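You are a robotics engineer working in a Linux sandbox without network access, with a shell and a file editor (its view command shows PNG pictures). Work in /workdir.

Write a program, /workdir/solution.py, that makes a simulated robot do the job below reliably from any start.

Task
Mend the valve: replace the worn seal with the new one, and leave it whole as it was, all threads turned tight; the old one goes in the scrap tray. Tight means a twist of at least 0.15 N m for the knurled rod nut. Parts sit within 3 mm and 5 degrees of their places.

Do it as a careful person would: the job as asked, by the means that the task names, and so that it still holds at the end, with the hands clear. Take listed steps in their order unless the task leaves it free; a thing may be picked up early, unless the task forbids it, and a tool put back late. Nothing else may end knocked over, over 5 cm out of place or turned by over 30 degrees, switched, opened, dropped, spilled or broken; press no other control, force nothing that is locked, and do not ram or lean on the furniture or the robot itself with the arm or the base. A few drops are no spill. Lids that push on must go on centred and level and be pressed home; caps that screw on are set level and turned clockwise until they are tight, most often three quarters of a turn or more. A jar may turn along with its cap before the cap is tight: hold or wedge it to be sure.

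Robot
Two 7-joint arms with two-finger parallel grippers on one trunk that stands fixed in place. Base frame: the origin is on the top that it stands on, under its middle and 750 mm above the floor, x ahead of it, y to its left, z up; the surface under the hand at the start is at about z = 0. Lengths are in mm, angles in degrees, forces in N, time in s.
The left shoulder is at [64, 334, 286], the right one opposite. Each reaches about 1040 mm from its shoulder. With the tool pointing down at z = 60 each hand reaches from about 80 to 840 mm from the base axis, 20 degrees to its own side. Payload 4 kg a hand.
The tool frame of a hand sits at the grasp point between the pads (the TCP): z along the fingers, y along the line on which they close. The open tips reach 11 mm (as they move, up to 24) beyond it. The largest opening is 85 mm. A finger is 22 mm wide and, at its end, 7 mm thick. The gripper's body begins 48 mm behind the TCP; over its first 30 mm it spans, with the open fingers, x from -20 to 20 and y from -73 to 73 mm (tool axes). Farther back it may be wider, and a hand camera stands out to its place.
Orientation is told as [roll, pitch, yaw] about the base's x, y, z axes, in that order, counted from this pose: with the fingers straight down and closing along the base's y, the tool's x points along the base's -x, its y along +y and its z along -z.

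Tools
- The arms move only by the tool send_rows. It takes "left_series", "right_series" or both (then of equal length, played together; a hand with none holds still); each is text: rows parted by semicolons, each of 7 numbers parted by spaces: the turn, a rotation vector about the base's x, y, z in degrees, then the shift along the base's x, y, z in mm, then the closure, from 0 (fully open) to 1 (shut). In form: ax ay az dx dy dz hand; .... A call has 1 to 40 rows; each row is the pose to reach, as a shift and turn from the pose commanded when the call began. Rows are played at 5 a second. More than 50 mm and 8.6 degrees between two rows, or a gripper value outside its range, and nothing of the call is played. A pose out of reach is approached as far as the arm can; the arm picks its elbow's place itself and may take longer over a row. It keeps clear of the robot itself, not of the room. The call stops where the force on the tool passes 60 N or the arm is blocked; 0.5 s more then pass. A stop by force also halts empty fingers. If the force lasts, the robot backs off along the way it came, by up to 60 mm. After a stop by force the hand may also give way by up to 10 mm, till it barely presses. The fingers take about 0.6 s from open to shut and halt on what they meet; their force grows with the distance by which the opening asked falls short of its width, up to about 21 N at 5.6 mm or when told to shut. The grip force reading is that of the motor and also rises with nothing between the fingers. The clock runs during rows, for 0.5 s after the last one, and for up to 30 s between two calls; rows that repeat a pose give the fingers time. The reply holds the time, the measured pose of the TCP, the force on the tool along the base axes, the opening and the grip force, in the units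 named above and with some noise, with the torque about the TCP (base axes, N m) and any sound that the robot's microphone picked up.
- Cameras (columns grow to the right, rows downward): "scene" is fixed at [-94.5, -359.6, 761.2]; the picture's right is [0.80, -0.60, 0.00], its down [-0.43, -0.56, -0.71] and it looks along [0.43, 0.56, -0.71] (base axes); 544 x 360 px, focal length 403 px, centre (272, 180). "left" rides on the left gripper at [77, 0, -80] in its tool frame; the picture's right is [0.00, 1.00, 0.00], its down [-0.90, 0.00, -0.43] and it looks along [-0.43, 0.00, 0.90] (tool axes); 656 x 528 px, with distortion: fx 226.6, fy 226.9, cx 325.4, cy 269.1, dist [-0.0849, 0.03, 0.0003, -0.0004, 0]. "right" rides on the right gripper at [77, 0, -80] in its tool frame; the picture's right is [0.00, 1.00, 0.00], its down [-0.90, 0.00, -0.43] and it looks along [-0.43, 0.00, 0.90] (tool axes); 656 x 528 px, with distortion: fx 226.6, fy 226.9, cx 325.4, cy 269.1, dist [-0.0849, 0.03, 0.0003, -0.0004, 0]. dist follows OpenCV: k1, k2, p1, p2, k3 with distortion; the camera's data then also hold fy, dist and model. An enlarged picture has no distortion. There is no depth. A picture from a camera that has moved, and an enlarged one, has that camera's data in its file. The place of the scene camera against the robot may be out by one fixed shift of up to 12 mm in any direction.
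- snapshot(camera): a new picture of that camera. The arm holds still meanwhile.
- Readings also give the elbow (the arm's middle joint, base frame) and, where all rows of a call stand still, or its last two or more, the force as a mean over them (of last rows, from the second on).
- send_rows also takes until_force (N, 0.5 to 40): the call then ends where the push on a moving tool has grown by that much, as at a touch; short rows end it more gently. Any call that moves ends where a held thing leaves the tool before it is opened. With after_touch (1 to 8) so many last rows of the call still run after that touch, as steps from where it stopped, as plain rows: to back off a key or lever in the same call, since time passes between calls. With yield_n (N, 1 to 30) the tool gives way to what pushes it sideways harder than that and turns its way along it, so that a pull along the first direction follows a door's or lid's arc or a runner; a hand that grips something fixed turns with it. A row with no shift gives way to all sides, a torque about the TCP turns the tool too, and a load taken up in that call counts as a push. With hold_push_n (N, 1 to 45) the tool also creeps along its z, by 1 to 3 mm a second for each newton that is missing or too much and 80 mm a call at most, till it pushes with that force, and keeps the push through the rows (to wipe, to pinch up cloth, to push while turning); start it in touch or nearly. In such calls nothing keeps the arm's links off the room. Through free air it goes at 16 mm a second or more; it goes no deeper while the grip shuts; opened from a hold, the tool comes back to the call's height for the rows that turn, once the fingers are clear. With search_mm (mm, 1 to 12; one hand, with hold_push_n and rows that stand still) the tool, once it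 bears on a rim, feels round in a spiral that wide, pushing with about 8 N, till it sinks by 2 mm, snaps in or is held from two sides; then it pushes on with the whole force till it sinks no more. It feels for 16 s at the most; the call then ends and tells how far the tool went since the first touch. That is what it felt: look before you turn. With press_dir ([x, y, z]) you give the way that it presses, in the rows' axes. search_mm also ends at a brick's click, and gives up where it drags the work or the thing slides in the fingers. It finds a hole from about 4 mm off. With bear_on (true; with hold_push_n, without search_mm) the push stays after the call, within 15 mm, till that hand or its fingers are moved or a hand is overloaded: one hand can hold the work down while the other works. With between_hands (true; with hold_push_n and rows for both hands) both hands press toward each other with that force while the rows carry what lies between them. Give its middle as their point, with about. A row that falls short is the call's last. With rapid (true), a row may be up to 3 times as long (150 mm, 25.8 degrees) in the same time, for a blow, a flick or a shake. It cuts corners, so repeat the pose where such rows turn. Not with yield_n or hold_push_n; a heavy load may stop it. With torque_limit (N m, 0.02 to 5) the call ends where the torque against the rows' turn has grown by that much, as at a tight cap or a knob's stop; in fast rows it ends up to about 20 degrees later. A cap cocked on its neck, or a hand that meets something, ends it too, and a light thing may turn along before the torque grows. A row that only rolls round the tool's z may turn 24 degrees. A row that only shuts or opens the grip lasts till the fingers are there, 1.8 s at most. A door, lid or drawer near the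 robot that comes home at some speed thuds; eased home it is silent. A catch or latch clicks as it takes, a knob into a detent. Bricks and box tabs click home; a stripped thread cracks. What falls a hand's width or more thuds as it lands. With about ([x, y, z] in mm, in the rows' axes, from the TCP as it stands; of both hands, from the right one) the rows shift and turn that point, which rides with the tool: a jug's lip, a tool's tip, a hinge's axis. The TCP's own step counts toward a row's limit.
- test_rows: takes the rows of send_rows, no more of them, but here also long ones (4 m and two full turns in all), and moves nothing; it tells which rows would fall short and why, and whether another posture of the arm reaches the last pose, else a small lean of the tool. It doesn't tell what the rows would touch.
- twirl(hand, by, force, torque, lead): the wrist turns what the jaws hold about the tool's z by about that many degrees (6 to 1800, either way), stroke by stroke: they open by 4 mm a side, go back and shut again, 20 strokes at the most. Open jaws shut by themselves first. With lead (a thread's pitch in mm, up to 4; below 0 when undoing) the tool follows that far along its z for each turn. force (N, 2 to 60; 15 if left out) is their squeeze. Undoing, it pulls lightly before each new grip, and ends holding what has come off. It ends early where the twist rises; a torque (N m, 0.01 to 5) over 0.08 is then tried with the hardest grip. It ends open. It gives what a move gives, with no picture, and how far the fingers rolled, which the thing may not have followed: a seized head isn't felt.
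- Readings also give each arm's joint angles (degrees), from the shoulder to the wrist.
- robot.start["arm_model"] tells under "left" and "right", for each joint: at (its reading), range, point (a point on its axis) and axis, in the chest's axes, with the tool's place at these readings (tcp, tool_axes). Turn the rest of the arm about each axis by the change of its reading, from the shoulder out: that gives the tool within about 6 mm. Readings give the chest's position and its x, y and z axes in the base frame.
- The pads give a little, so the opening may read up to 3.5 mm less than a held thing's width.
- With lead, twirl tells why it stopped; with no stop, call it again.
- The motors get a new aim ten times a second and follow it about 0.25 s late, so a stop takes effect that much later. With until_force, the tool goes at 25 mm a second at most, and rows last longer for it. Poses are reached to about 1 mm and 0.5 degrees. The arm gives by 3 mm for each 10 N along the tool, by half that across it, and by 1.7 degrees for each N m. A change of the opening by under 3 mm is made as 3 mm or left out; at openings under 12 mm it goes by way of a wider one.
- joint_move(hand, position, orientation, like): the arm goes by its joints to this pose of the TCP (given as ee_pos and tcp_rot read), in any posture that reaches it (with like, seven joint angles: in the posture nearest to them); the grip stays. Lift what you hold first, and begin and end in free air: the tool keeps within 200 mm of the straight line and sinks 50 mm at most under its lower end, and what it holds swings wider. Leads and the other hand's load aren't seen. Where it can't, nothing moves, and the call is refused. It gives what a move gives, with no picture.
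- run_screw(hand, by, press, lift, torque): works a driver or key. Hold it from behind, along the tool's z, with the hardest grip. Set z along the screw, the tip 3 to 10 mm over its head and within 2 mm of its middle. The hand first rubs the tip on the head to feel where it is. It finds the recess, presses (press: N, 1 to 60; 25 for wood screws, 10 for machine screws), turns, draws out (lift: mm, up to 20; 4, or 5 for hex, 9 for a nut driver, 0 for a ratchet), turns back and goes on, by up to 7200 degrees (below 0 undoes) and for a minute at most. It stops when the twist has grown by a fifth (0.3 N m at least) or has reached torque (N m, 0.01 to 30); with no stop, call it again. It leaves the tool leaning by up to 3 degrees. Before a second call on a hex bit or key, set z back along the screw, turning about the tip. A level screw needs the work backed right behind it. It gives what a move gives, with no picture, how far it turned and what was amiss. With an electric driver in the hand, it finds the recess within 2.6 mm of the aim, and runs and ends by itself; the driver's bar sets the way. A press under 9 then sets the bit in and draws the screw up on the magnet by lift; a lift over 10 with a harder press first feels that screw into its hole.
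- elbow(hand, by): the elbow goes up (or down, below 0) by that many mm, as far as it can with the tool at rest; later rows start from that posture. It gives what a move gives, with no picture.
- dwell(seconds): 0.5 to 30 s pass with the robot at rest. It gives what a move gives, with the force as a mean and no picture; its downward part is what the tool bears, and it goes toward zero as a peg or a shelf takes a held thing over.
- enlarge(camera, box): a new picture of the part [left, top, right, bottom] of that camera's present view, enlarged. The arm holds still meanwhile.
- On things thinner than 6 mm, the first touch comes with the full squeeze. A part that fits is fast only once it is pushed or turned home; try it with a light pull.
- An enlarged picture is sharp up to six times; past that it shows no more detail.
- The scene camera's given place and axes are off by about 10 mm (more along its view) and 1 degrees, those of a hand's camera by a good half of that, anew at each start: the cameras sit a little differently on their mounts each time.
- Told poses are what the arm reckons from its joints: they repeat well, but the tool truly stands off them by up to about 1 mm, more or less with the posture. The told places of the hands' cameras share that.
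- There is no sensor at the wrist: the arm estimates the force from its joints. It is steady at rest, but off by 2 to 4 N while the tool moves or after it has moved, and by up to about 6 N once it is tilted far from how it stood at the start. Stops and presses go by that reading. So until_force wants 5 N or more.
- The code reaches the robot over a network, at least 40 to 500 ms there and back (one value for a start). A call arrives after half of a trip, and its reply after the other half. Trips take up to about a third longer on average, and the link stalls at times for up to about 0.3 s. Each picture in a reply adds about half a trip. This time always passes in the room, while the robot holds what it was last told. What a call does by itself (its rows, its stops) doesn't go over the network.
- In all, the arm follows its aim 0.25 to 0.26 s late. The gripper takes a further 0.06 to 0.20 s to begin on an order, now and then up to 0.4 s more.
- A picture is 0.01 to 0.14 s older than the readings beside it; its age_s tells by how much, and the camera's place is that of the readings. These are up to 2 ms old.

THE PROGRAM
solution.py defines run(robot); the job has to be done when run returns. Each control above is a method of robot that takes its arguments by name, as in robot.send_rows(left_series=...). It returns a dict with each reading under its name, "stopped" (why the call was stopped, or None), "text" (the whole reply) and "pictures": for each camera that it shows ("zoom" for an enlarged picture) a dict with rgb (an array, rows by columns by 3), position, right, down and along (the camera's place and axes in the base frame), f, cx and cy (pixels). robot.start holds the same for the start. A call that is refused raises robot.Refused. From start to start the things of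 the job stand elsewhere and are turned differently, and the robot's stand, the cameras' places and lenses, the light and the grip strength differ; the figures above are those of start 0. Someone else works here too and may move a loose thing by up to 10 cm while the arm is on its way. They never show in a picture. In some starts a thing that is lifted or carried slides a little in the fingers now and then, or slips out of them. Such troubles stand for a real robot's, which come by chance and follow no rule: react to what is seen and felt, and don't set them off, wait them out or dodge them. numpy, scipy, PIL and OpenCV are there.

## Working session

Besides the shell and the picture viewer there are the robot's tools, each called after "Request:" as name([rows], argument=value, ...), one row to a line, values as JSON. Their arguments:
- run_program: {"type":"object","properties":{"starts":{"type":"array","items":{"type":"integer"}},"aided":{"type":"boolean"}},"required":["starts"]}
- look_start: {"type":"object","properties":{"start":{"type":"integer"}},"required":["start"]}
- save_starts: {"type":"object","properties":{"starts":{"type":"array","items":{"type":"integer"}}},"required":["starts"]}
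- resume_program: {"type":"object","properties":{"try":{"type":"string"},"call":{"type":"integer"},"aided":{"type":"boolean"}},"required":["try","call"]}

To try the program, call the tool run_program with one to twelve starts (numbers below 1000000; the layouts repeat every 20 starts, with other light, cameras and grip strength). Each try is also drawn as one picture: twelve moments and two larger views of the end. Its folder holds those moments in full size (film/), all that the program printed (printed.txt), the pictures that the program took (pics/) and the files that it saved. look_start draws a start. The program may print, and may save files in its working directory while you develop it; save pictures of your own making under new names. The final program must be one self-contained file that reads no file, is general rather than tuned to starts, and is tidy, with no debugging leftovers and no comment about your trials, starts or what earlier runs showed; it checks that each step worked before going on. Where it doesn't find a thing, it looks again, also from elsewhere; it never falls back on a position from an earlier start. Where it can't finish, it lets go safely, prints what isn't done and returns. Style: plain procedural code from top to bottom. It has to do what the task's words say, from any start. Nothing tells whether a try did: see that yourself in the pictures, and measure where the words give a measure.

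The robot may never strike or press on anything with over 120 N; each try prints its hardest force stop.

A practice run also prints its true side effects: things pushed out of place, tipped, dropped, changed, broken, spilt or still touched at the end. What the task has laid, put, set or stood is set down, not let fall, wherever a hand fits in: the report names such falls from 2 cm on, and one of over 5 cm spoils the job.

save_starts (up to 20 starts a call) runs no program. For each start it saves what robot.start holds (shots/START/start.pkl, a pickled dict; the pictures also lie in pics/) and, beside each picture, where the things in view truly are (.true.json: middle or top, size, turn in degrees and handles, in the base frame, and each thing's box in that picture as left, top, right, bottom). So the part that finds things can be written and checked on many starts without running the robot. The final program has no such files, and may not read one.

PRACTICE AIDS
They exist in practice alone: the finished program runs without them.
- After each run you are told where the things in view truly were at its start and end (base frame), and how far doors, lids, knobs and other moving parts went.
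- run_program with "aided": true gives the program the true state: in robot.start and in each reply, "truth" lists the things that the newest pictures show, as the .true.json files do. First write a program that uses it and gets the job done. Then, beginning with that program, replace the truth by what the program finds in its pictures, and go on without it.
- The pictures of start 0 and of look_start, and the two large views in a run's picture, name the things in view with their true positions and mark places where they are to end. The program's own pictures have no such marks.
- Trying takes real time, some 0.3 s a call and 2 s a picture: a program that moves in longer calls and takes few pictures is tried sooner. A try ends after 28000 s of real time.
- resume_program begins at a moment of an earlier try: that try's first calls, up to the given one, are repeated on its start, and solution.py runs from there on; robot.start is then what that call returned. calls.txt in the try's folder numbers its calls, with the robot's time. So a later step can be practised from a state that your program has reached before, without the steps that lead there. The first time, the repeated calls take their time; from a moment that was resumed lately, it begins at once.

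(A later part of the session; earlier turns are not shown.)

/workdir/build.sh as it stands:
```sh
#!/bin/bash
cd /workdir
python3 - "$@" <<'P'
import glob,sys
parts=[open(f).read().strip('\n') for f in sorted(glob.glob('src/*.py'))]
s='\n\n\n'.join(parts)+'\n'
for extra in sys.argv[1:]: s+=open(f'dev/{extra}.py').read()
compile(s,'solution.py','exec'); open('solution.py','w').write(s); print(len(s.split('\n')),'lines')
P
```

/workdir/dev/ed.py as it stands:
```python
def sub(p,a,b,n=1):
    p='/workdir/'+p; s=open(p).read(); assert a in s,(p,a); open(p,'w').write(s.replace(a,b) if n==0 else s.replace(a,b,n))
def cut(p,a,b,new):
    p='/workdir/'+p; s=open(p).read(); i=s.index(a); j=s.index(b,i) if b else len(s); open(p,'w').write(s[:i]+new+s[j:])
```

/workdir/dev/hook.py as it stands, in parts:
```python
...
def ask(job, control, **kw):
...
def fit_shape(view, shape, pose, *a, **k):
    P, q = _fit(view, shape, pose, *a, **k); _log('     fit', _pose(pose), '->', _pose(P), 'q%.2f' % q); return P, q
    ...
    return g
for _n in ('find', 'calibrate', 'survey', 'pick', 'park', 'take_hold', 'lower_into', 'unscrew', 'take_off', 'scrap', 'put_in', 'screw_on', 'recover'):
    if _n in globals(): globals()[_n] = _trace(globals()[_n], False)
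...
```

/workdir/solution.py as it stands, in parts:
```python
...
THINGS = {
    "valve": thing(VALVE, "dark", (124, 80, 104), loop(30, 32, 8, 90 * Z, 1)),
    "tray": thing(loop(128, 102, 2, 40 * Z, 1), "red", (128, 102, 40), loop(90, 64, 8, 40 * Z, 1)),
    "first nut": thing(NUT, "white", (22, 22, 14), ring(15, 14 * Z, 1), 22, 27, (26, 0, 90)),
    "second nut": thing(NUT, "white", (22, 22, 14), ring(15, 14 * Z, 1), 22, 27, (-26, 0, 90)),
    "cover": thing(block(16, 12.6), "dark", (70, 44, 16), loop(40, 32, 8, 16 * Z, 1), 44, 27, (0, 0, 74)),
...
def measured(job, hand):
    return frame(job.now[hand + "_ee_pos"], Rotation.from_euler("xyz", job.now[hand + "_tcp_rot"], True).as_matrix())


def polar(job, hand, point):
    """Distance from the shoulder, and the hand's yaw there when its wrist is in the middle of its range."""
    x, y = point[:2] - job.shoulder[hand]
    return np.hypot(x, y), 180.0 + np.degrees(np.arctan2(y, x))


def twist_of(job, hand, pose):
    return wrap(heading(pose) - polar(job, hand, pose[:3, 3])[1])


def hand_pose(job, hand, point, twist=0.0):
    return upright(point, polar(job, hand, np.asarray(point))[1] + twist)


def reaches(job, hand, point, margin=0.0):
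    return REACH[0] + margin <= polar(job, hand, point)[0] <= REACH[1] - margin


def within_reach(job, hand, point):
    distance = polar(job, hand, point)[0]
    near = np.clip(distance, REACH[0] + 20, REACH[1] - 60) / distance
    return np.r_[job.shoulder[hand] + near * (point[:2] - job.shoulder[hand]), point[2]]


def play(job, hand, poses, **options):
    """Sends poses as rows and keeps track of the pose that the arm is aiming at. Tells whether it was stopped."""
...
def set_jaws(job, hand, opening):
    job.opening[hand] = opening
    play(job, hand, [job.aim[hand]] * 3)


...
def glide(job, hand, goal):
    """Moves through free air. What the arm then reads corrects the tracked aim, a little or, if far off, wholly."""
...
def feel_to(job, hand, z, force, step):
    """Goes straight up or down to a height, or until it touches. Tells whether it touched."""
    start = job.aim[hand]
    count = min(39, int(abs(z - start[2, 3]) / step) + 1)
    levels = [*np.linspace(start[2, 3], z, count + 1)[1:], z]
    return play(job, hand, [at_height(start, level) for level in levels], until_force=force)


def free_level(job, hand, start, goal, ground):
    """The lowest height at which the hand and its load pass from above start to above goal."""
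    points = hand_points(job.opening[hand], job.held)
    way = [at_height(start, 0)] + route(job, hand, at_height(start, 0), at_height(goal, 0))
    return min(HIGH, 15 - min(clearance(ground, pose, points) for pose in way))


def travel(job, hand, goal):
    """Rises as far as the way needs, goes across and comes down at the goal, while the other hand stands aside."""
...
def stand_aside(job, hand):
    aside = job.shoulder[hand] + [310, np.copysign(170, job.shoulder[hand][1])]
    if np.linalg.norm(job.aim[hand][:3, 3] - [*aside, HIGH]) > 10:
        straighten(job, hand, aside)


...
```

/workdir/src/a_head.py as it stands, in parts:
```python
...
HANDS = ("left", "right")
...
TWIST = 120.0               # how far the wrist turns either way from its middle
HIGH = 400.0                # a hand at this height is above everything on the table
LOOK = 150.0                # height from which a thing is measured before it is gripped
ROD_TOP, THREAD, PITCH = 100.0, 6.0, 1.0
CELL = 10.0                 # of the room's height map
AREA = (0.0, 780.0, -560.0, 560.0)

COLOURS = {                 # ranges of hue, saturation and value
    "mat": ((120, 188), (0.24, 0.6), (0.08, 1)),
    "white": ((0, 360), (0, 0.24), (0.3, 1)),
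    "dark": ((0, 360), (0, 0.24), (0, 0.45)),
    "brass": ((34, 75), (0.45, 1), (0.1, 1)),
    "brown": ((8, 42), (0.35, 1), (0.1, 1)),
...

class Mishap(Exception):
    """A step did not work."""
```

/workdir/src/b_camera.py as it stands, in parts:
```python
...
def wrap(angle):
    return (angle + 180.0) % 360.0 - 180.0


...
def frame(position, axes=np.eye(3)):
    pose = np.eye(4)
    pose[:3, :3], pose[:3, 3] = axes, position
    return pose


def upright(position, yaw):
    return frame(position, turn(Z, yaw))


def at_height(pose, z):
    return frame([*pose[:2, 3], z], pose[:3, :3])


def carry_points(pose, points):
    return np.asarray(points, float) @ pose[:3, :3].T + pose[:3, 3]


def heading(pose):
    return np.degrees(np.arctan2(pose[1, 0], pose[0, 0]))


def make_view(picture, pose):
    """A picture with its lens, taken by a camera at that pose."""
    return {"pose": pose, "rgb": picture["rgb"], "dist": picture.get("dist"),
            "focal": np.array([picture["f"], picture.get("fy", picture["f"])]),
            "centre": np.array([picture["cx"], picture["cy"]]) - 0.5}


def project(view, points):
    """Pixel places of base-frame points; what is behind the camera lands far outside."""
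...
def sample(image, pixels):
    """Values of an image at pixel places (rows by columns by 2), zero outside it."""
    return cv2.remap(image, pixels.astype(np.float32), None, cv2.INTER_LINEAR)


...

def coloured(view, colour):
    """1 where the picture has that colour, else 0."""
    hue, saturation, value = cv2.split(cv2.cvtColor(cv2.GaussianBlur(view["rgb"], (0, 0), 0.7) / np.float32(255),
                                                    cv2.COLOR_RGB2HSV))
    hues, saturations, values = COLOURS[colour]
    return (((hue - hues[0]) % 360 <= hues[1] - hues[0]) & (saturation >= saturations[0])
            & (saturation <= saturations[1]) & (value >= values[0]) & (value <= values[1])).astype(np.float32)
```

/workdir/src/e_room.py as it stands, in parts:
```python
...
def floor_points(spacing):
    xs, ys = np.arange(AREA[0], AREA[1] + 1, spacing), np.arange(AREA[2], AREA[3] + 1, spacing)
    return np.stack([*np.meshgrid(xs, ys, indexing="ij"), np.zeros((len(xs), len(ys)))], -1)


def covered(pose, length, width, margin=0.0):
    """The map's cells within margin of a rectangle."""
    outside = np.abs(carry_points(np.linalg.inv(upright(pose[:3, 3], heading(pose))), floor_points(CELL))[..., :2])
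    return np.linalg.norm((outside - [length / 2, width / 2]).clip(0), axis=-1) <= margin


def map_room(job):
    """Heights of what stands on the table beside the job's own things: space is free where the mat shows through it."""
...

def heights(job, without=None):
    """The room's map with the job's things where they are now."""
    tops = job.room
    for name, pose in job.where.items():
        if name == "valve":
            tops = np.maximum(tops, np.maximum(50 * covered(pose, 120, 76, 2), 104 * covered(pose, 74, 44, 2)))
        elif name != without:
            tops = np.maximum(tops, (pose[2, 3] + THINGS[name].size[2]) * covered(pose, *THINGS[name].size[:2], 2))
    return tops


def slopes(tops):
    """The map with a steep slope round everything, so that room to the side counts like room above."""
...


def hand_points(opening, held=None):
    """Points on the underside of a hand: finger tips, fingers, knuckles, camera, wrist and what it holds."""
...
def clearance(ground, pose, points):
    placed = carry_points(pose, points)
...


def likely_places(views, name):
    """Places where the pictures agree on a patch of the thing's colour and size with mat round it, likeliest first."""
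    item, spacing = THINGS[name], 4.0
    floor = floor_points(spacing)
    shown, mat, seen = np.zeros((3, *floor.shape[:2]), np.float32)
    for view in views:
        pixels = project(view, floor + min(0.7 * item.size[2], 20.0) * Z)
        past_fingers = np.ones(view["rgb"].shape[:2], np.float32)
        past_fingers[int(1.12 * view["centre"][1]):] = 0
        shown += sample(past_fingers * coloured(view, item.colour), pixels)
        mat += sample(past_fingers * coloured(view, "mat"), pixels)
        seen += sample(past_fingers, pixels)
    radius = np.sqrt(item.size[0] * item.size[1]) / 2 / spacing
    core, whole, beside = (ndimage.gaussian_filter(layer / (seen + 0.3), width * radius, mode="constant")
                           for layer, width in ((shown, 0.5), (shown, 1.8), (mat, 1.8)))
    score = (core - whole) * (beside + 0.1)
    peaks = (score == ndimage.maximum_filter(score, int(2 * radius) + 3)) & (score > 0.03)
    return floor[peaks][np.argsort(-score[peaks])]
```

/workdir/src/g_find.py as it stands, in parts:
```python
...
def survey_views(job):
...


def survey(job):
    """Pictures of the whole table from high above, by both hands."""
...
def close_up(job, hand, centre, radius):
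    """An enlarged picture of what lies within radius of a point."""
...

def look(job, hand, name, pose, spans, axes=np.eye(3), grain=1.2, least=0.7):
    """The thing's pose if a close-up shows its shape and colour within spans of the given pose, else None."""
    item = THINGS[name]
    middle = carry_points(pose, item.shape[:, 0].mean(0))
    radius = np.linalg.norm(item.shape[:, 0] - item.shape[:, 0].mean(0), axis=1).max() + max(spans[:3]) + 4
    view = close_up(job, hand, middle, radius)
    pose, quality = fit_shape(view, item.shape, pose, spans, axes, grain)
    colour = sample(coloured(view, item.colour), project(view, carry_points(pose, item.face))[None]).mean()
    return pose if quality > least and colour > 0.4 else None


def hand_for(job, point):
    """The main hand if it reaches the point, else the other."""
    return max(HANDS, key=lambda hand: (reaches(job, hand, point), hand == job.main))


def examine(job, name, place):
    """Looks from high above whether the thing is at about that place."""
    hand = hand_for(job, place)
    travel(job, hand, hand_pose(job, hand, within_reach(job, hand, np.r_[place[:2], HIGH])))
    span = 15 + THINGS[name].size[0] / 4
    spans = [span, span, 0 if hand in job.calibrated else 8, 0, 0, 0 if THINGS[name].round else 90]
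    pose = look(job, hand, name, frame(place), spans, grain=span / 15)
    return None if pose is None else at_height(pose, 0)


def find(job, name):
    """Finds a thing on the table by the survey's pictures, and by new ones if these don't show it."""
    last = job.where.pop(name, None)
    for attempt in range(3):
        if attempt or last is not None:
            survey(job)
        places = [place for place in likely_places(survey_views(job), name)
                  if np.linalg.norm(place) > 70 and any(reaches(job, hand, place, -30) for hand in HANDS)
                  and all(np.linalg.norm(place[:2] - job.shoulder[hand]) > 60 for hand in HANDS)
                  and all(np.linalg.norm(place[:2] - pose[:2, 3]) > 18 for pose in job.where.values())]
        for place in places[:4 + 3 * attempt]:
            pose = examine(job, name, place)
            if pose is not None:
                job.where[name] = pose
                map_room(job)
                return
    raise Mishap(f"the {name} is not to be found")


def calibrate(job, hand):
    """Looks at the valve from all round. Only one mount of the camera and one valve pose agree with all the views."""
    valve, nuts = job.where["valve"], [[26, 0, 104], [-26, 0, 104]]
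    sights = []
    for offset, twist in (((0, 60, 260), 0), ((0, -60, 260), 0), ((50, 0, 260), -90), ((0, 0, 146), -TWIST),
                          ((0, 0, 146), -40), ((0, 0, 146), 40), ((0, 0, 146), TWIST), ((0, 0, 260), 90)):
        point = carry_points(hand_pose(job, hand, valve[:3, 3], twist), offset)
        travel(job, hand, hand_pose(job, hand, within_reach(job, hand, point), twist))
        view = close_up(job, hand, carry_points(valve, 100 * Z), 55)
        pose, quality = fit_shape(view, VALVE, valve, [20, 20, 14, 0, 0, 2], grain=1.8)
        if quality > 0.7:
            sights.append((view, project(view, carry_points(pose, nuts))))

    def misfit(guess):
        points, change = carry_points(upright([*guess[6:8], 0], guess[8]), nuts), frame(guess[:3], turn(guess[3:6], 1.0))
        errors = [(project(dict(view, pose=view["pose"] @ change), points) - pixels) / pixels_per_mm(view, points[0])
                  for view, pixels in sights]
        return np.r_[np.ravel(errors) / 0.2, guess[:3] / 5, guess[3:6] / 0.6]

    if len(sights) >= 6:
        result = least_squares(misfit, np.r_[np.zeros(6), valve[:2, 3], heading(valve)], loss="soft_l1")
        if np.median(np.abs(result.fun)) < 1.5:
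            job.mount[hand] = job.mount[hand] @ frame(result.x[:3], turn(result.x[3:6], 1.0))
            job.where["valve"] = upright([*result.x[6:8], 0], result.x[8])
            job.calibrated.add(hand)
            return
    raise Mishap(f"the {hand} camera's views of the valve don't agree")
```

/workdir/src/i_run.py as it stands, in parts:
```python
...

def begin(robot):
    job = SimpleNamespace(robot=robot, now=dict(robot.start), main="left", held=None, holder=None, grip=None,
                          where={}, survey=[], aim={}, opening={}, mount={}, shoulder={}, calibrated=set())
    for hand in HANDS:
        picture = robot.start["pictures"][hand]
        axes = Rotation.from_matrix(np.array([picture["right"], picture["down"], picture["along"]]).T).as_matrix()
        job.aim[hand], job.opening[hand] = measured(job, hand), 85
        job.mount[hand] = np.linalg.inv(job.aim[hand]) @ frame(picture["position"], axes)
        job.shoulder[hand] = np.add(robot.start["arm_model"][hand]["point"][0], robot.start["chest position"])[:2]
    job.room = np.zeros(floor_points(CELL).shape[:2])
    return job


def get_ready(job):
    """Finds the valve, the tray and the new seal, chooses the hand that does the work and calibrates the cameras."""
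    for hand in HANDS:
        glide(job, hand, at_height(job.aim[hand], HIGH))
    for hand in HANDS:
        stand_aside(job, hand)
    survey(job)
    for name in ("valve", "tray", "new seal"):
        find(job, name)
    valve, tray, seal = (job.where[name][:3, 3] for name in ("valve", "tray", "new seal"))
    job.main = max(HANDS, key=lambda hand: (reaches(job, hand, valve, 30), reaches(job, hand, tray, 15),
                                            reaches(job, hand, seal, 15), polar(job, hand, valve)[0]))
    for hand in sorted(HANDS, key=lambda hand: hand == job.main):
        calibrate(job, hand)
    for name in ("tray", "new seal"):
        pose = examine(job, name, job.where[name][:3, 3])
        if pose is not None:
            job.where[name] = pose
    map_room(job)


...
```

View /tmp/m.png

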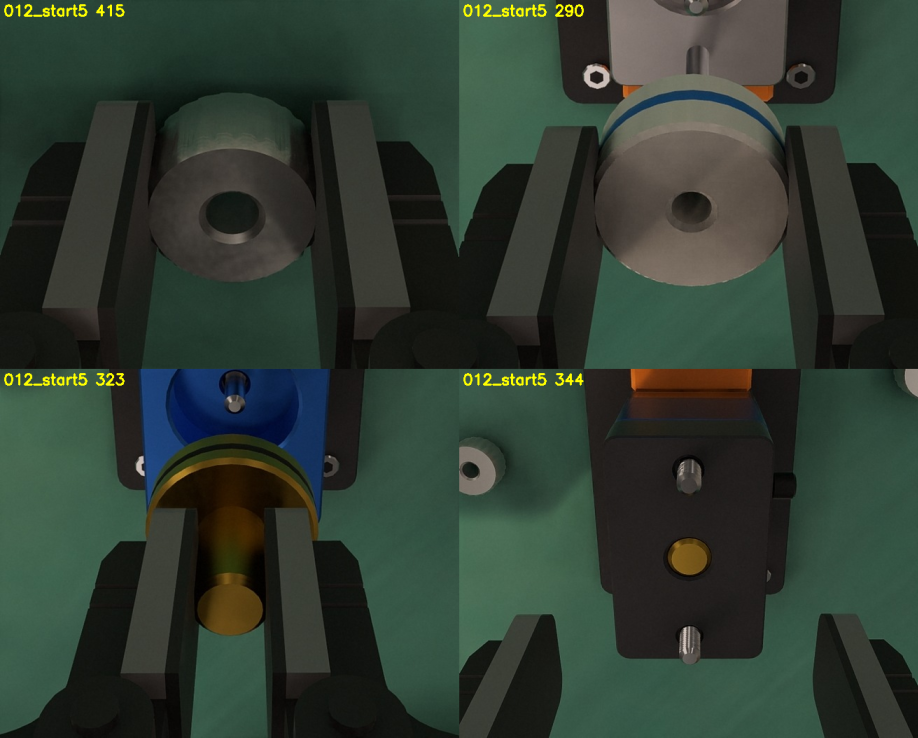

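```bash
cd /workdir; grep -h -o 'heard: [a-z ]*' runs/012_start*/log.txt | sort | uniq -c
python3 - <<'E'
exec(open('/workdir/dev/ed.py').read())
cut('src/b_camera.py','def coloured',None,'''def coloured(view, colour, any_light=False):
    """1 where the picture has that colour, else 0. Brightness counts against the mat's."""
    hue, saturation, value = cv2.split(cv2.cvtColor(cv2.GaussianBlur(view["rgb"], (0, 0), 0.7) / np.float32(255),
                                                    cv2.COLOR_RGB2HSV))

    def tinted(hues, saturations, _):
        return ((hue - hues[0]) % 360 <= hues[1] - hues[0]) & (saturation >= saturations[0]) & (saturation <= saturations[1])

    mask, (dimmest, brightest) = tinted(*COLOURS[colour]), COLOURS[colour][2]
    if not any_light:
        value /= np.median(np.append(value[tinted(*COLOURS["mat"])], 0.5))
        mask &= (value >= dimmest) & (value <= brightest)
    return mask.astype(np.float32)
''')
cut('src/a_head.py','COLOURS =','class Mishap','''COLOURS = {                 # ranges of hue, saturation and brightness
    "mat": ((120, 188), (0.24, 0.6), (0.15, 9)),
    "white": ((0, 360), (0, 0.24), (0.55, 9)),
    "dark": ((0, 360), (0, 0.24), (0, 0.85)),
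    "brass": ((34, 75), (0.45, 1), (0.2, 9)),
    "brown": ((8, 42), (0.35, 1), (0.2, 9)),
    "blue": ((195, 245), (0.5, 1), (0.2, 9)),
    "red": ((335, 372), (0.5, 1), (0.3, 9)),
}


''')
sub('src/a_head.py','CELL = 10.0','NUT_SQUEEZE = 30.0          # N: the pads slip on a tight nut at about twice the twist that is asked for\nCELL = 10.0')
p='src/g_find.py'
cut(p,'def look(','def hand_for','''def look(job, hand, name, pose, spans, axes=np.eye(3), grain=1.2, hidden=False):
    """The thing's pose if a close-up shows it within spans of the given pose, else None. In the valve or in the
    fingers it is partly hidden, and cannot be mistaken for something else."""
    item = THINGS[name]
    middle = item.shape[:, 0].mean(0)
    radius = np.linalg.norm(item.shape[:, 0] - middle, axis=1).max() + max(spans[:3]) + 4
    view = close_up(job, hand, carry_points(pose, middle), radius)
    pose, quality = fit_shape(view, item.shape, pose, spans, axes, grain)
    face = project(view, carry_points(pose, item.face))[None]
    if quality > 0.45 if hidden else quality > 0.7 and sample(coloured(view, item.colour, True), face).mean() > 0.4:
        return pose
    return None


''')
cut(p,'def examine','def calibrate','''def examine(job, name, place):
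    """Looks from high above whether the thing is at about that place."""
    hand = hand_for(job, place)
    travel(job, hand, hand_pose(job, hand, within_reach(job, hand, np.r_[place[:2], HIGH])))
    span = 15 + THINGS[name].size[0] / 4
    spans = [span, span, 0 if hand in job.calibrated else 8, 0, 0, 0 if THINGS[name].round else 90]
    pose = look(job, hand, name, frame([*place[:2], 0]), spans, grain=span / 15)
    return None if pose is None else at_height(pose, 0)


def views_round(job, place):
    """Pictures of a place from high above, from three sides."""
    hand, views = hand_for(job, place), []
    for twist in (-90, 0, 90):
        travel(job, hand, hand_pose(job, hand, within_reach(job, hand, np.r_[place[:2], HIGH]), twist))
        picture = ask(job, "snapshot", camera=hand)["pictures"][hand]
        views.append(make_view(picture, measured(job, hand) @ job.mount[hand]))
    return views


def find(job, name, last=None):
    """Finds a thing on the table: near its last place or by the survey at hand, and then by new surveys."""
    for attempt in range(3):
        if attempt:
            survey(job)
        views = survey_views(job) if attempt or last is None else views_round(job, last)
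        places = [place for place in likely_places(views, name, last)
                  if np.linalg.norm(place) > 70 and any(reaches(job, hand, place, -30) for hand in HANDS)
                  and all(np.linalg.norm(place[:2] - job.shoulder[hand]) > 60 for hand in HANDS)
                  and all(np.linalg.norm(place[:2] - pose[:2, 3]) > 15 for other, pose in job.where.items() if other != "tray")]
        for place in places[:4 + 3 * attempt]:
            pose = examine(job, name, place)
            if pose is not None:
                job.where[name] = pose
                if attempt or last is None:
                    map_room(job)
                return
    raise Mishap(f"the {name} is not to be found")


''')
sub('src/e_room.py','def likely_places(views, name):','def likely_places(views, name, last=None):')
sub('src/e_room.py','    return floor[peaks]','    if last is not None:\n        score /= 1 + (np.linalg.norm(floor[..., :2] - last[:2], axis=-1) / 150) ** 2\n    return floor[peaks]')
E
cat > src/h_handle.py <<'E'
# ---------------------------------------------------------------- handling parts

def seat_of(job, name):
    return job.where["valve"] @ frame(THINGS[name].seat)


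def lose(job, name, place, why):
    """Notes that a thing has to be looked for, and breaks off the step."""
    job.where.pop(name, None)
    job.inside.discard(name)
    job.lost[name] = place
    raise Mishap(f"the {name} {why}")


def hand_at(job, hand, name, pose, opening, turns):
    """The hand's pose at a thing, turned against it by one of turns: where it has room and its wrist is at ease.
    After a mishap it comes from another side if it can."""
    ground, points = slopes(heights(job, without=name)), hand_points(opening)
    poses = [upright(pose[:3, 3] + THINGS[name].grasp * Z, heading(pose) + angle) for angle in turns]
    poses = [pose for pose in poses if abs(twist_of(job, hand, pose)) <= TWIST + 10]
    liked = (0, 50, -50)[job.tries % 3] if len(poses) > 2 else 0
    return max(poses, key=lambda pose: min(clearance(ground, pose, points), 25) - abs(twist_of(job, hand, pose) - liked) / 30)


def holds(job, hand, name):
    return abs(job.now[hand + "_gripper_width"] - THINGS[name].pinch) < 3.5


def in_fingers(job, hand, name, grip):
    """How a part sits in the fingers, measured from how it should."""
    pose = measured(job, hand)
    spans = [0, 2, 8, 0, 0, 0] if THINGS[name].round else [6, 2, 8, 0, 6, 2]
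    seen = look(job, hand, name, pose @ grip, spans, pose[:3, :3], hidden=True)
    if seen is None:
        raise Mishap(f"the {name} does not sit right in the fingers")
    return np.linalg.inv(pose) @ seen


def take_hold(job, hand, name, pose):
    job.held, job.holder, job.grip = name, hand, np.linalg.inv(measured(job, hand)) @ pose
    job.where.pop(name, None)
    job.inside.discard(name)
    job.grip = in_fingers(job, hand, name, job.grip)


def pick(job, hand, name):
    """Measures a part on the table from above, then goes down and grips it."""
    item, pose = THINGS[name], job.where[name]
    set_jaws(job, hand, item.pinch + 16)
    grasp = hand_at(job, hand, name, pose, job.opening[hand], range(0, 360, 15 if item.round else 180))
    travel(job, hand, at_height(grasp, LOOK))
    seen = look(job, hand, name, pose, [6, 6, 0, 0, 0, 0 if item.round else 6])
    if seen is None:
        lose(job, name, pose[:3, 3], "is not where it was")
    job.where[name] = seen
    grasp = upright(seen[:3, 3] + item.grasp * Z, heading(grasp) + heading(seen) - heading(pose))
    travel(job, hand, at_height(grasp, 70))
    if feel_to(job, hand, grasp[2, 3], 8, 5):
        lose(job, name, seen[:3, 3], "has something in the way of the fingers")
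    set_jaws(job, hand, 0)
    if not holds(job, hand, name):
        lose(job, name, seen[:3, 3], "is not between the fingers")
    take_hold(job, hand, name, seen)


def let_go(job, hand):
    """Opens the fingers round the part and draws them up."""
    name, job.held = job.held, None
    set_jaws(job, hand, THINGS[name].pinch + 10)
    glide(job, hand, at_height(job.aim[hand], LOOK))


def set_down(job, hand, goal):
    """Carries the held part to a pose of the hand, and lowers it until it stands."""
    name, floor = job.held, goal[2, 3] - THINGS[job.held].grasp
    travel(job, hand, at_height(goal, goal[2, 3] + 48))
    touched = feel_to(job, hand, goal[2, 3] + 14, 8, 5) or feel_to(job, hand, goal[2, 3] - 6, 6, 1.5)
    if not touched or measured(job, hand)[2, 3] > goal[2, 3] + 11:
        job.room = np.maximum(job.room, 40 * covered(goal, 0, 0, 40))
        raise Mishap(f"the {name} found no level footing")
    pose = measured(job, hand) @ job.grip
    job.where[name] = upright([*pose[:2, 3], floor], heading(pose))
    let_go(job, hand)


def park(job, hand, hands):
    """Sets the held part down on a free patch of the mat, near the valve and in reach of those hands."""
    item, tops, start = THINGS[job.held], heights(job), job.aim[hand]
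    ground, points = slopes(tops), hand_points(item.pinch + 16)
    room = ndimage.distance_transform_edt(tops == 0) * CELL
    places = floor_points(CELL)[room > item.size[0] / 2 + 35]
    places = [place for place in places[np.argsort(np.linalg.norm(places - job.where["valve"][:3, 3], axis=1))]
              if all(reaches(job, each, place, 20) for each in hands)]
    low = max(free_level(job, hand, start, start, ground) + 5, 170)
    for margin, ceiling in ((25, low), (10, HIGH)):
        for place, twist in itertools.product(places[:400], (0, -30, 30, -60, 60, -90, 90)):
            goal = hand_pose(job, hand, place + item.grasp * Z, twist)
            if clearance(ground, goal, points) > margin and free_level(job, hand, start, goal, ground) <= ceiling:
                return set_down(job, hand, goal)
    raise Mishap(f"there is no free place for the {job.held}")


def fetch(job, hand, name):
    """Picks a part up from the table; the other hand passes it over first if it lies out of reach."""
    if not reaches(job, hand, job.where[name][:3, 3]):
        helper = hand_for(job, job.where[name][:3, 3])
        pick(job, helper, name)
        park(job, helper, HANDS)
    pick(job, hand, name)


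# ---------------------------------------------------------------- working on the valve

def over_seat(job, name):
    """The main hand's pose at a part in the valve: its fingers stay clear of the rods."""
    return hand_at(job, job.main, name, seat_of(job, name), 0, (0, 180))


def height_in_valve(job, name, about, span):
    """How far above its seat a part sits."""
    seat = seat_of(job, name)
    seen = look(job, job.main, name, at_height(seat, seat[2, 3] + about), [0, 0, span, 0, 0, 0], grain=0.8, hidden=True)
    if seen is None and job.held:
        raise Mishap(f"the {name} is not in line with its place")
    if seen is None:
        lose(job, name, seat[:3, 3], "does not show in its place")
    return seen[2, 3] - seat[2, 3]


def reach_in(job, name, pose):
    """Comes down round a part in the valve with open fingers. Gives the part's height over its seat."""
    hand, item = job.main, THINGS[name]
    travel(job, hand, at_height(pose, LOOK))
    height = height_in_valve(job, name, 3, 6)
    if feel_to(job, hand, item.seat[2] + max(height, 0) + item.grasp, 8, 5):
        lose(job, name, pose[:3, 3], "has something in the way of the fingers")
    return height


def grip_in_valve(job, name, opening=0.0):
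    set_jaws(job, job.main, opening)
    if not holds(job, job.main, name):
        lose(job, name, seat_of(job, name)[:3, 3], "is not between the fingers")


def draw_off(job, name):
    """Grips a part in the valve and draws it up off the rods."""
    hand, item, seat = job.main, THINGS[name], seat_of(job, name)
    set_jaws(job, hand, item.pinch + 16)
    height = reach_in(job, name, over_seat(job, name))
    grip_in_valve(job, name)
    take_hold(job, hand, name, at_height(seat, seat[2, 3] + height))
    if feel_to(job, hand, ROD_TOP + 19 + item.grasp, 40, 4):
        raise Mishap(f"the {name} sticks")


def lower_into(job, name, goal, rest):
    """Threads the held part onto the rods, the needle or the bore, down to rest above its seat."""
    hand, item = job.main, THINGS[name]
    goal = frame(goal[:3, 3] - goal[:3, :3] @ (job.grip[:3, 3] * [1, 1, 0]), goal[:3, :3])
    travel(job, hand, at_height(goal, ROD_TOP + 19 + item.grasp))
    grip = in_fingers(job, hand, name, job.grip)
    if np.linalg.norm((grip - job.grip)[:3, 3]) > 0.9 or np.linalg.norm((grip - job.grip)[:3, 2]) > np.radians(1.5):
        raise Mishap(f"the {name} has slid in the fingers")
    level = item.seat[2] + rest + item.grasp
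    glide(job, hand, at_height(goal, item.grasp + 8 + (ROD_TOP if name != "new seal" else NEEDLE_TOP)))
    for searching in (False, True):
        if searching:
            play(job, hand, [job.aim[hand]] * 5, hold_push_n=10, search_mm=4)
        else:
            feel_to(job, hand, level - 4, 12, 1.5)
        higher = measured(job, hand)[2, 3] - level
        if higher < 1.3 or higher < 12 and height_in_valve(job, name, rest + higher / 2, higher / 2 + 1) < rest + 1.3:
            return
    raise Mishap(f"the {name} does not go on")


def insert(job, name):
    fetch(job, job.main, name)
    goal = over_seat(job, name)
    if not THINGS[name].round:
        goal = upright(goal[:3, 3], heading(goal) - wrap(2 * heading(job.grip)) / 2)
    lower_into(job, name, goal, 0)
    job.inside.add(name)
    let_go(job, job.main)


def stroke(job, name, way, rise=0.0, **options):
    """Turns the main hand through its whole range about a nut's rod, anticlockwise (way 1) or clockwise (-1)."""
    start, centre = job.aim[job.main], seat_of(job, name)[:3, 3]
    poses = [upright(centre + rise * share * Z, 2 * TWIST * way * share) @ frame(-centre) @ start
             for share in [*np.linspace(0, 1, 21), 1]]
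    play(job, job.main, poses, **options)


def unscrew(job, name):
    """Turns a nut off, stroke by stroke, until a light pull lifts it."""
    hand, seat = job.main, seat_of(job, name)
    set_jaws(job, hand, NUT_OPENING)
    height = reach_in(job, name, hand_pose(job, hand, seat[:3, 3], -TWIST))
    for _ in range(int(THREAD / LEAD) + 6):
        grip_in_valve(job, name)
        stroke(job, name, 1, LEAD)
        height = height_in_valve(job, name, height + LEAD, 2)
        if height > THREAD - 0.8:
            start, pull = job.aim[hand], job.now[hand + "_wrist_force"][2]
            play(job, hand, [at_height(start, start[2, 3] + 3.5)] * 3)
            if job.now[hand + "_wrist_force"][2] > pull - 4.5:
                return take_hold(job, hand, name, at_height(seat, seat[2, 3] + height + 3.5))
            play(job, hand, [start])
        set_jaws(job, hand, NUT_OPENING)
        stroke(job, name, -1)
    raise Mishap(f"the {name} does not come off")


def start_nut(job, name):
    """Sets a nut on its rod and turns it in under a light push."""
    fetch(job, job.main, name)
    lower_into(job, name, hand_pose(job, job.main, seat_of(job, name)[:3, 3], TWIST), THREAD)
    stroke(job, name, -1, -LEAD, hold_push_n=6)
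    job.held = None
    job.inside.add(name)
    set_jaws(job, job.main, NUT_OPENING)
    glide(job, job.main, at_height(job.aim[job.main], LOOK))


def tighten(job, name):
    """Turns a nut down until it is on the cover and has stood still while the pads slipped round it."""
    hand, item, seat = job.main, THINGS[name], seat_of(job, name)
    set_jaws(job, hand, NUT_OPENING)
    levels = [reach_in(job, name, hand_pose(job, hand, seat[:3, 3], TWIST))]
    grip_in_valve(job, name)
    strength = job.now[hand + "_grip_force"]
    squeeze = item.pinch - 5.6 * NUT_SQUEEZE / strength if strength > NUT_SQUEEZE + 3 else 0.0
    for _ in range(int(THREAD / LEAD) + 8):
        grip_in_valve(job, name, squeeze)
        if job.now[hand + "_grip_force"] < min(strength, NUT_SQUEEZE) - 6:
            grip_in_valve(job, name)
        stroke(job, name, -1, -np.clip(levels[-1], 0, LEAD))
        levels.append(height_in_valve(job, name, levels[-1], 2))
        set_jaws(job, hand, NUT_OPENING)
        if len(levels) > 3 and levels[-3] - levels[-1] < 0.6 * LEAD:
            if levels[-1] < 1.2:
                return glide(job, hand, at_height(job.aim[hand], LOOK))
            if levels[-4] - levels[-1] < 0.6 * LEAD:
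                break
        stroke(job, name, 1, seat[2, 3] + max(levels[-1], 0) + item.grasp - job.aim[hand][2, 3])
    raise Mishap(f"the {name} does not go down its thread")
E
python3 - <<'E'
exec(open('/workdir/dev/ed.py').read())
sub('src/a_head.py','ROD_TOP, THREAD, PITCH = 100.0, 6.0, 1.0','''ROD_TOP, NEEDLE_TOP = 100.0, 72.0
THREAD = 6.0                # how far a nut goes down its rod
LEAD = 2 * TWIST / 360      # how far it goes in one stroke, at a pitch of 1 mm
NUT_OPENING = 31.0''')
p='src/i_run.py'
sub(p,'where={}, survey=[]','where={}, lost={}, inside=set(APART), tries=0, survey=[]')
sub(p,'def begin','''APART = ("first nut", "second nut", "cover", "piston", "barrel", "worn seal")
TOGETHER = ("new seal", "barrel", "piston", "cover", "first nut", "second nut")


def begin''')
cut(p,'def get_ready',None,'''def get_ready(job, _):
    """Finds the valve, the tray and the new seal, chooses the hand that does the work and calibrates the cameras."""
    job.where.clear()
    for hand in HANDS:
        glide(job, hand, at_height(job.aim[hand], HIGH))
    for hand in HANDS:
        stand_aside(job, hand)
    survey(job)
    for name in ("valve", "tray", "new seal"):
        find(job, name)
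    valve, tray, seal = (job.where[name][:3, 3] for name in ("valve", "tray", "new seal"))
    job.main = max(HANDS, key=lambda hand: (reaches(job, hand, valve, 30), reaches(job, hand, tray, 15),
                                            reaches(job, hand, seal, 15), polar(job, hand, valve)[0]))
    for hand in sorted(HANDS, key=lambda hand: hand == job.main):
        calibrate(job, hand)
    for name in ("tray", "new seal"):
        place = job.where.pop(name)[:3, 3]
        pose = examine(job, name, place)
        if pose is None:
            find(job, name, place)
        else:
            job.where[name] = pose
    map_room(job)


def take_off(job, name):
    if name in job.inside:
        (unscrew if name.endswith("nut") else draw_off)(job, name)
        park(job, job.main, [job.main])


def scrap(job, name):
    """Sets the worn seal down in the tray, with whichever hand reaches it."""
    tray = job.where["tray"]
    hand = hand_for(job, tray[:3, 3])
    if name in job.inside:
        draw_off(job, name)
        if hand != job.main:
            park(job, job.main, HANDS)
    if not job.held:
        fetch(job, hand, name)
    travel(job, hand, at_height(hand_at(job, hand, name, tray, 0, (90, 270)), LOOK))
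    seen = look(job, hand, "tray", tray, [15, 15, 0, 0, 0, 9], grain=2)
    if seen is None:
        lose(job, "tray", tray[:3, 3], "is not where it was")
    job.where["tray"] = seen
    set_down(job, hand, hand_at(job, hand, name, at_height(seen, TRAY_FLOOR), 0, (90, 270)))
    place = job.where.pop(name)
    if look(job, hand, "tray", seen, [15, 15, 0, 0, 0, 9], grain=2) is None:
        job.lost[name] = place[:3, 3]
        lose(job, "tray", seen[:3, 3], "is not where it was")
    if look(job, hand, name, place, [15, 15, 0, 0, 0, 0], hidden=True) is None:
        lose(job, name, place[:3, 3], "does not show in the tray")


def put_on(job, name):
    if name in job.inside:
        travel(job, job.main, at_height(over_seat(job, name), LOOK))
        if height_in_valve(job, name, 3, 6) > 1.5:
            take_off(job, name)
    if name.endswith("nut"):
        if name not in job.inside:
            start_nut(job, name)
        tighten(job, name)
    elif name not in job.inside:
        insert(job, name)
    height = height_in_valve(job, name, 0, 6)
    if abs(height) > 1.5:
        raise Mishap(f"the {name} sits {height:.1f} mm off its seat")


def free_hands(job):
    """Sets down what is still held, and takes both hands up and aside."""
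    hand = job.holder
    if job.held and not holds(job, hand, job.held):
        job.lost[job.held], job.held = measured(job, hand)[:3, 3], None
    if job.held:
        if feel_to(job, hand, max(job.aim[hand][2, 3], ROD_TOP + 19 + THINGS[job.held].grasp), 25, 4):
            job.lost[job.held], job.held = measured(job, hand)[:3, 3], None
        else:
            park(job, hand, [hand])
    for hand in HANDS:
        if job.aim[hand][2, 3] < LOOK - 10:
            set_jaws(job, hand, min(85, job.now[hand + "_gripper_width"] + 8))
        glide(job, hand, at_height(job.aim[hand], HIGH))
    for hand in HANDS:
        stand_aside(job, hand)


def recover(job):
    """Frees the hands after a mishap and finds again whatever is not where it should be."""
    free_hands(job)
    for name, last in list(job.lost.items()):
        if THINGS[name].seat and np.linalg.norm(last[:2] - seat_of(job, name)[:2, 3]) < 15:
            seat = seat_of(job, name)
            travel(job, job.main, at_height(over_seat(job, name), LOOK))
            if look(job, job.main, name, at_height(seat, seat[2, 3] + 3), [0, 0, 6, 0, 0, 0], hidden=True) is not None:
                job.inside.add(name)
        if name not in job.inside:
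            find(job, name, last)
        del job.lost[name]


def attempt(job, step, name):
    """Does a step, and again after each mishap. Tells whether it is done."""
    for job.tries in range(7):
        try:
            if job.tries:
                recover(job)
            step(job, name)
            return True
        except Mishap as mishap:
            print(f"Mishap: {mishap}.")
    return False


def run(robot):
    job = begin(robot)
    steps = [(get_ready, "things")] + [(take_off, name) for name in APART[:-1]] + [(scrap, APART[-1])]
    steps += [(put_on, name) for name in TOGETHER]
    while steps and attempt(job, *steps[0]):
        steps.pop(0)
    try:
        free_hands(job)
    except Mishap as mishap:
        print(f"The hands are not clear: {mishap}.")
    if steps:
        print("Not done: " + "; ".join(f"{step.__name__.replace('_', ' ')} the {name}" for step, name in steps) + ".")
    else:
        print("The valve is mended, its nuts are tight and the worn seal is in the scrap tray.")
''')
sub('src/a_head.py','NUT_OPENING','TRAY_FLOOR = 4.0\nNUT_OPENING')
sub('dev/hook.py',"'put_in', 'screw_on', 'recover'","'put_on', 'tighten', 'start_nut', 'insert', 'draw_off', 'recover', 'free_hands', 'examine'")
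sub('src/e_room.py','''        elif name != without:
            tops =''','''        elif name == "tray":
            tops = np.maximum(tops, 40 * (covered(pose, 128, 102, 2) & ~(hollow & covered(pose, 116, 90))))
        elif name != without:
            tops =''')
sub('src/e_room.py','def heights(job, without=None):','def heights(job, without=None, hollow=True):')
sub('src/h_handle.py','THINGS[job.held], heights(job), job.aim[hand]','THINGS[job.held], heights(job, hollow=False), job.aim[hand]')
E
./build.sh hook; python3 dev/t6.py >/dev/null 2>&1; python3 -c "
exec(open('solution.py').read())"
```

```text
      1 heard: thud stopped in row 
1094 lines
```

Request:
run_program(starts=[0,3,5], aided=true)

```text
start 0: the program ran to its end; ended at 1213 s after 785 calls; force stops 0; side effects: none; picture: runs/013_start0/film.png
truly, at the start (base frame, mm): new seal middle [262.0, 207.0, 7.0], turned 9.0 degrees; air barrel middle [240.0, 72.0, 60.0], turned -90.0 degrees; brass piston middle [240.0, 72.0, 76.0], turned -90.0 degrees; end cover middle [240.0, 72.0, 82.0], turned -90.0 degrees; knurled rod nut middle [240.0, 98.0, 97.0], turned -90.0 degrees; knurled rod nut middle [240.0, 46.0, 97.0], turned -90.0 degrees; scrap tray top [279.0, -92.0, 4.0], turned -66.0 degrees; valve leaflet middle [507.0, 203.0, 133.0], turned -100.0 degrees; scrap tray middle [279.0, -92.0, 20.0], turned -66.0 degrees; parts box middle [690.0, 542.0, 23.0], turned -97.0 degrees; supply carton middle [665.0, -408.0, 55.0], turned -87.0 degrees
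truly, at the end (base frame, mm): new seal middle [262.0, 207.0, 7.0], turned 9.0 degrees; air barrel middle [240.0, 72.0, 60.0], turned -90.0 degrees; brass piston middle [240.0, 72.0, 76.0], turned -90.0 degrees; end cover middle [240.0, 72.0, 82.0], turned -90.0 degrees; knurled rod nut middle [106.0, 130.0, 11.0], turned 109.0 degrees; knurled rod nut middle [159.0, 120.0, 7.0], turned 132.0 degrees; scrap tray top [279.0, -92.0, 4.0], turned -66.0 degrees
[call 207] Mishap: the right hand stopped: stopped in row 23 (right hand): the held thing left the tool; the commanded pose is now the measured one.
[call 302] Mishap: the second nut is not to be found.
[call 396] Mishap: the second nut is not to be found.
[call 492] Mishap: the second nut is not to be found.
[call 586] Mishap: the second nut is not to be found.
[call 684] Mishap: the second nut is not to be found.
[call 781] Mishap: the second nut is not to be found.
Not done: take off the second nut; take off the cover; take off the piston; take off the barrel; scrap the worn seal; put on the new seal; put on the barrel; put on the piston; put on the cover; put on the first nut; put on the second nut.
END calls 785 t 1213.3 main right

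start 3: the program ran to its end; ended at 1162 s after 517 calls; force stops 0; side effects: none; picture: runs/013_start3/film.png
truly, at the start (base frame, mm): new seal middle [75.0, 95.0, 7.0], turned -88.0 degrees; air barrel middle [190.0, 72.0, 60.0], turned -90.0 degrees; brass piston middle [190.0, 72.0, 76.0], turned -90.0 degrees; end cover middle [190.0, 72.0, 82.0], turned -90.0 degrees; knurled rod nut middle [190.0, 98.0, 97.0], turned -90.0 degrees; knurled rod nut middle [190.0, 46.0, 97.0], turned -90.0 degrees; scrap tray top [182.0, -119.0, 4.0], turned -89.0 degrees; valve leaflet middle [463.0, -19.0, 133.0], turned -91.0 degrees; scrap tray middle [182.0, -119.0, 20.0], turned -89.0 degrees
truly, at the end (base frame, mm): new seal middle [190.0, 72.0, 49.0], turned 63.0 degrees; air barrel middle [190.0, 72.0, 60.0], turned -90.0 degrees; brass piston middle [190.0, 72.0, 76.0], turned -90.0 degrees; end cover middle [190.0, 72.0, 82.0], turned -90.0 degrees; knurled rod nut middle [190.0, 98.0, 97.0], turned 136.0 degrees; knurled rod nut middle [190.0, 46.0, 97.0], turned 136.0 degrees; worn seal middle [185.0, -119.0, 11.0], turned 1.0 degrees; scrap tray top [182.0, -119.0, 4.0], turned -89.0 degrees; supply carton middle [615.0, -408.0, 55.0], turned -87.0 degrees
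The valve is mended, its nuts are tight and the worn seal is in the scrap tray.
END calls 517 t 1162.5 main left

start 5: the program ran to its end; ended at 1205 s after 515 calls; force stops 0; side effects: none; picture: runs/013_start5/film.png
truly, at the start (base frame, mm): new seal middle [183.0, -4.0, 7.0], turned 74.0 degrees; air barrel middle [240.0, 122.0, 60.0], turned -90.0 degrees; brass piston middle [240.0, 122.0, 76.0], turned -90.0 degrees; end cover middle [240.0, 122.0, 82.0], turned -90.0 degrees; knurled rod nut middle [240.0, 148.0, 97.0], turned -90.0 degrees; knurled rod nut middle [240.0, 96.0, 97.0], turned -90.0 degrees; scrap tray top [310.0, -143.0, 4.0], turned -85.0 degrees; scrap tray middle [310.0, -143.0, 20.0], turned -85.0 degrees; valve leaflet middle [572.0, 174.0, 133.0], turned -95.0 degrees
truly, at the end (base frame, mm): new seal middle [240.0, 122.0, 49.0], turned 59.0 degrees; air barrel middle [240.0, 122.0, 60.0], turned -90.0 degrees; brass piston middle [240.0, 122.0, 76.0], turned -104.0 degrees; end cover middle [240.0, 122.0, 82.0], turned -90.0 degrees; knurled rod nut middle [240.0, 148.0, 97.0], turned 102.0 degrees; knurled rod nut middle [240.0, 96.0, 97.0], turned 118.0 degrees; worn seal middle [312.0, -143.0, 11.0], turned -175.0 degrees; scrap tray top [310.0, -143.0, 4.0], turned -85.0 degrees
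[call 240] Mishap: the right hand stopped: stopped in row 15 (right hand): the held thing left the tool; the commanded pose is now the measured one.
The valve is mended, its nuts are tight and the worn seal is in the scrap tray.
END calls 515 t 1204.6 main right
```

```bash
cd /workdir; cat build.sh; wc -l src/*.py; ls runs
```

```text
#!/bin/bash
cd /workdir
python3 - "$@" <<'P'
import glob,sys
parts=[open(f).read().strip('\n') for f in sorted(glob.glob('src/*.py'))]
s='\n\n\n'.join(parts)+'\n'
for extra in sys.argv[1:]: s+=open(f'dev/{extra}.py').read()
compile(s,'solution.py','exec'); open('solution.py','w').write(s); print(len(s.split('\n')),'lines')
P
   44 src/a_head.py
   76 src/b_camera.py
   35 src/b_shapes.py
   84 src/c_fit.py
   39 src/d_things.py
   95 src/e_room.py
  138 src/f_arm.py
  112 src/g_find.py
  248 src/h_handle.py
  149 src/i_run.py
 1020 total
002_start2
003_start0
004_start0
005_start0
006_start0
007_start0
008_start0
009_start1
009_start2
009_start3
009_start4
010_start0
010_start1
010_start4
011_start0
011_start1
011_start2
012_start0
012_start3
012_start5
013_start0
013_start3
013_start5
```

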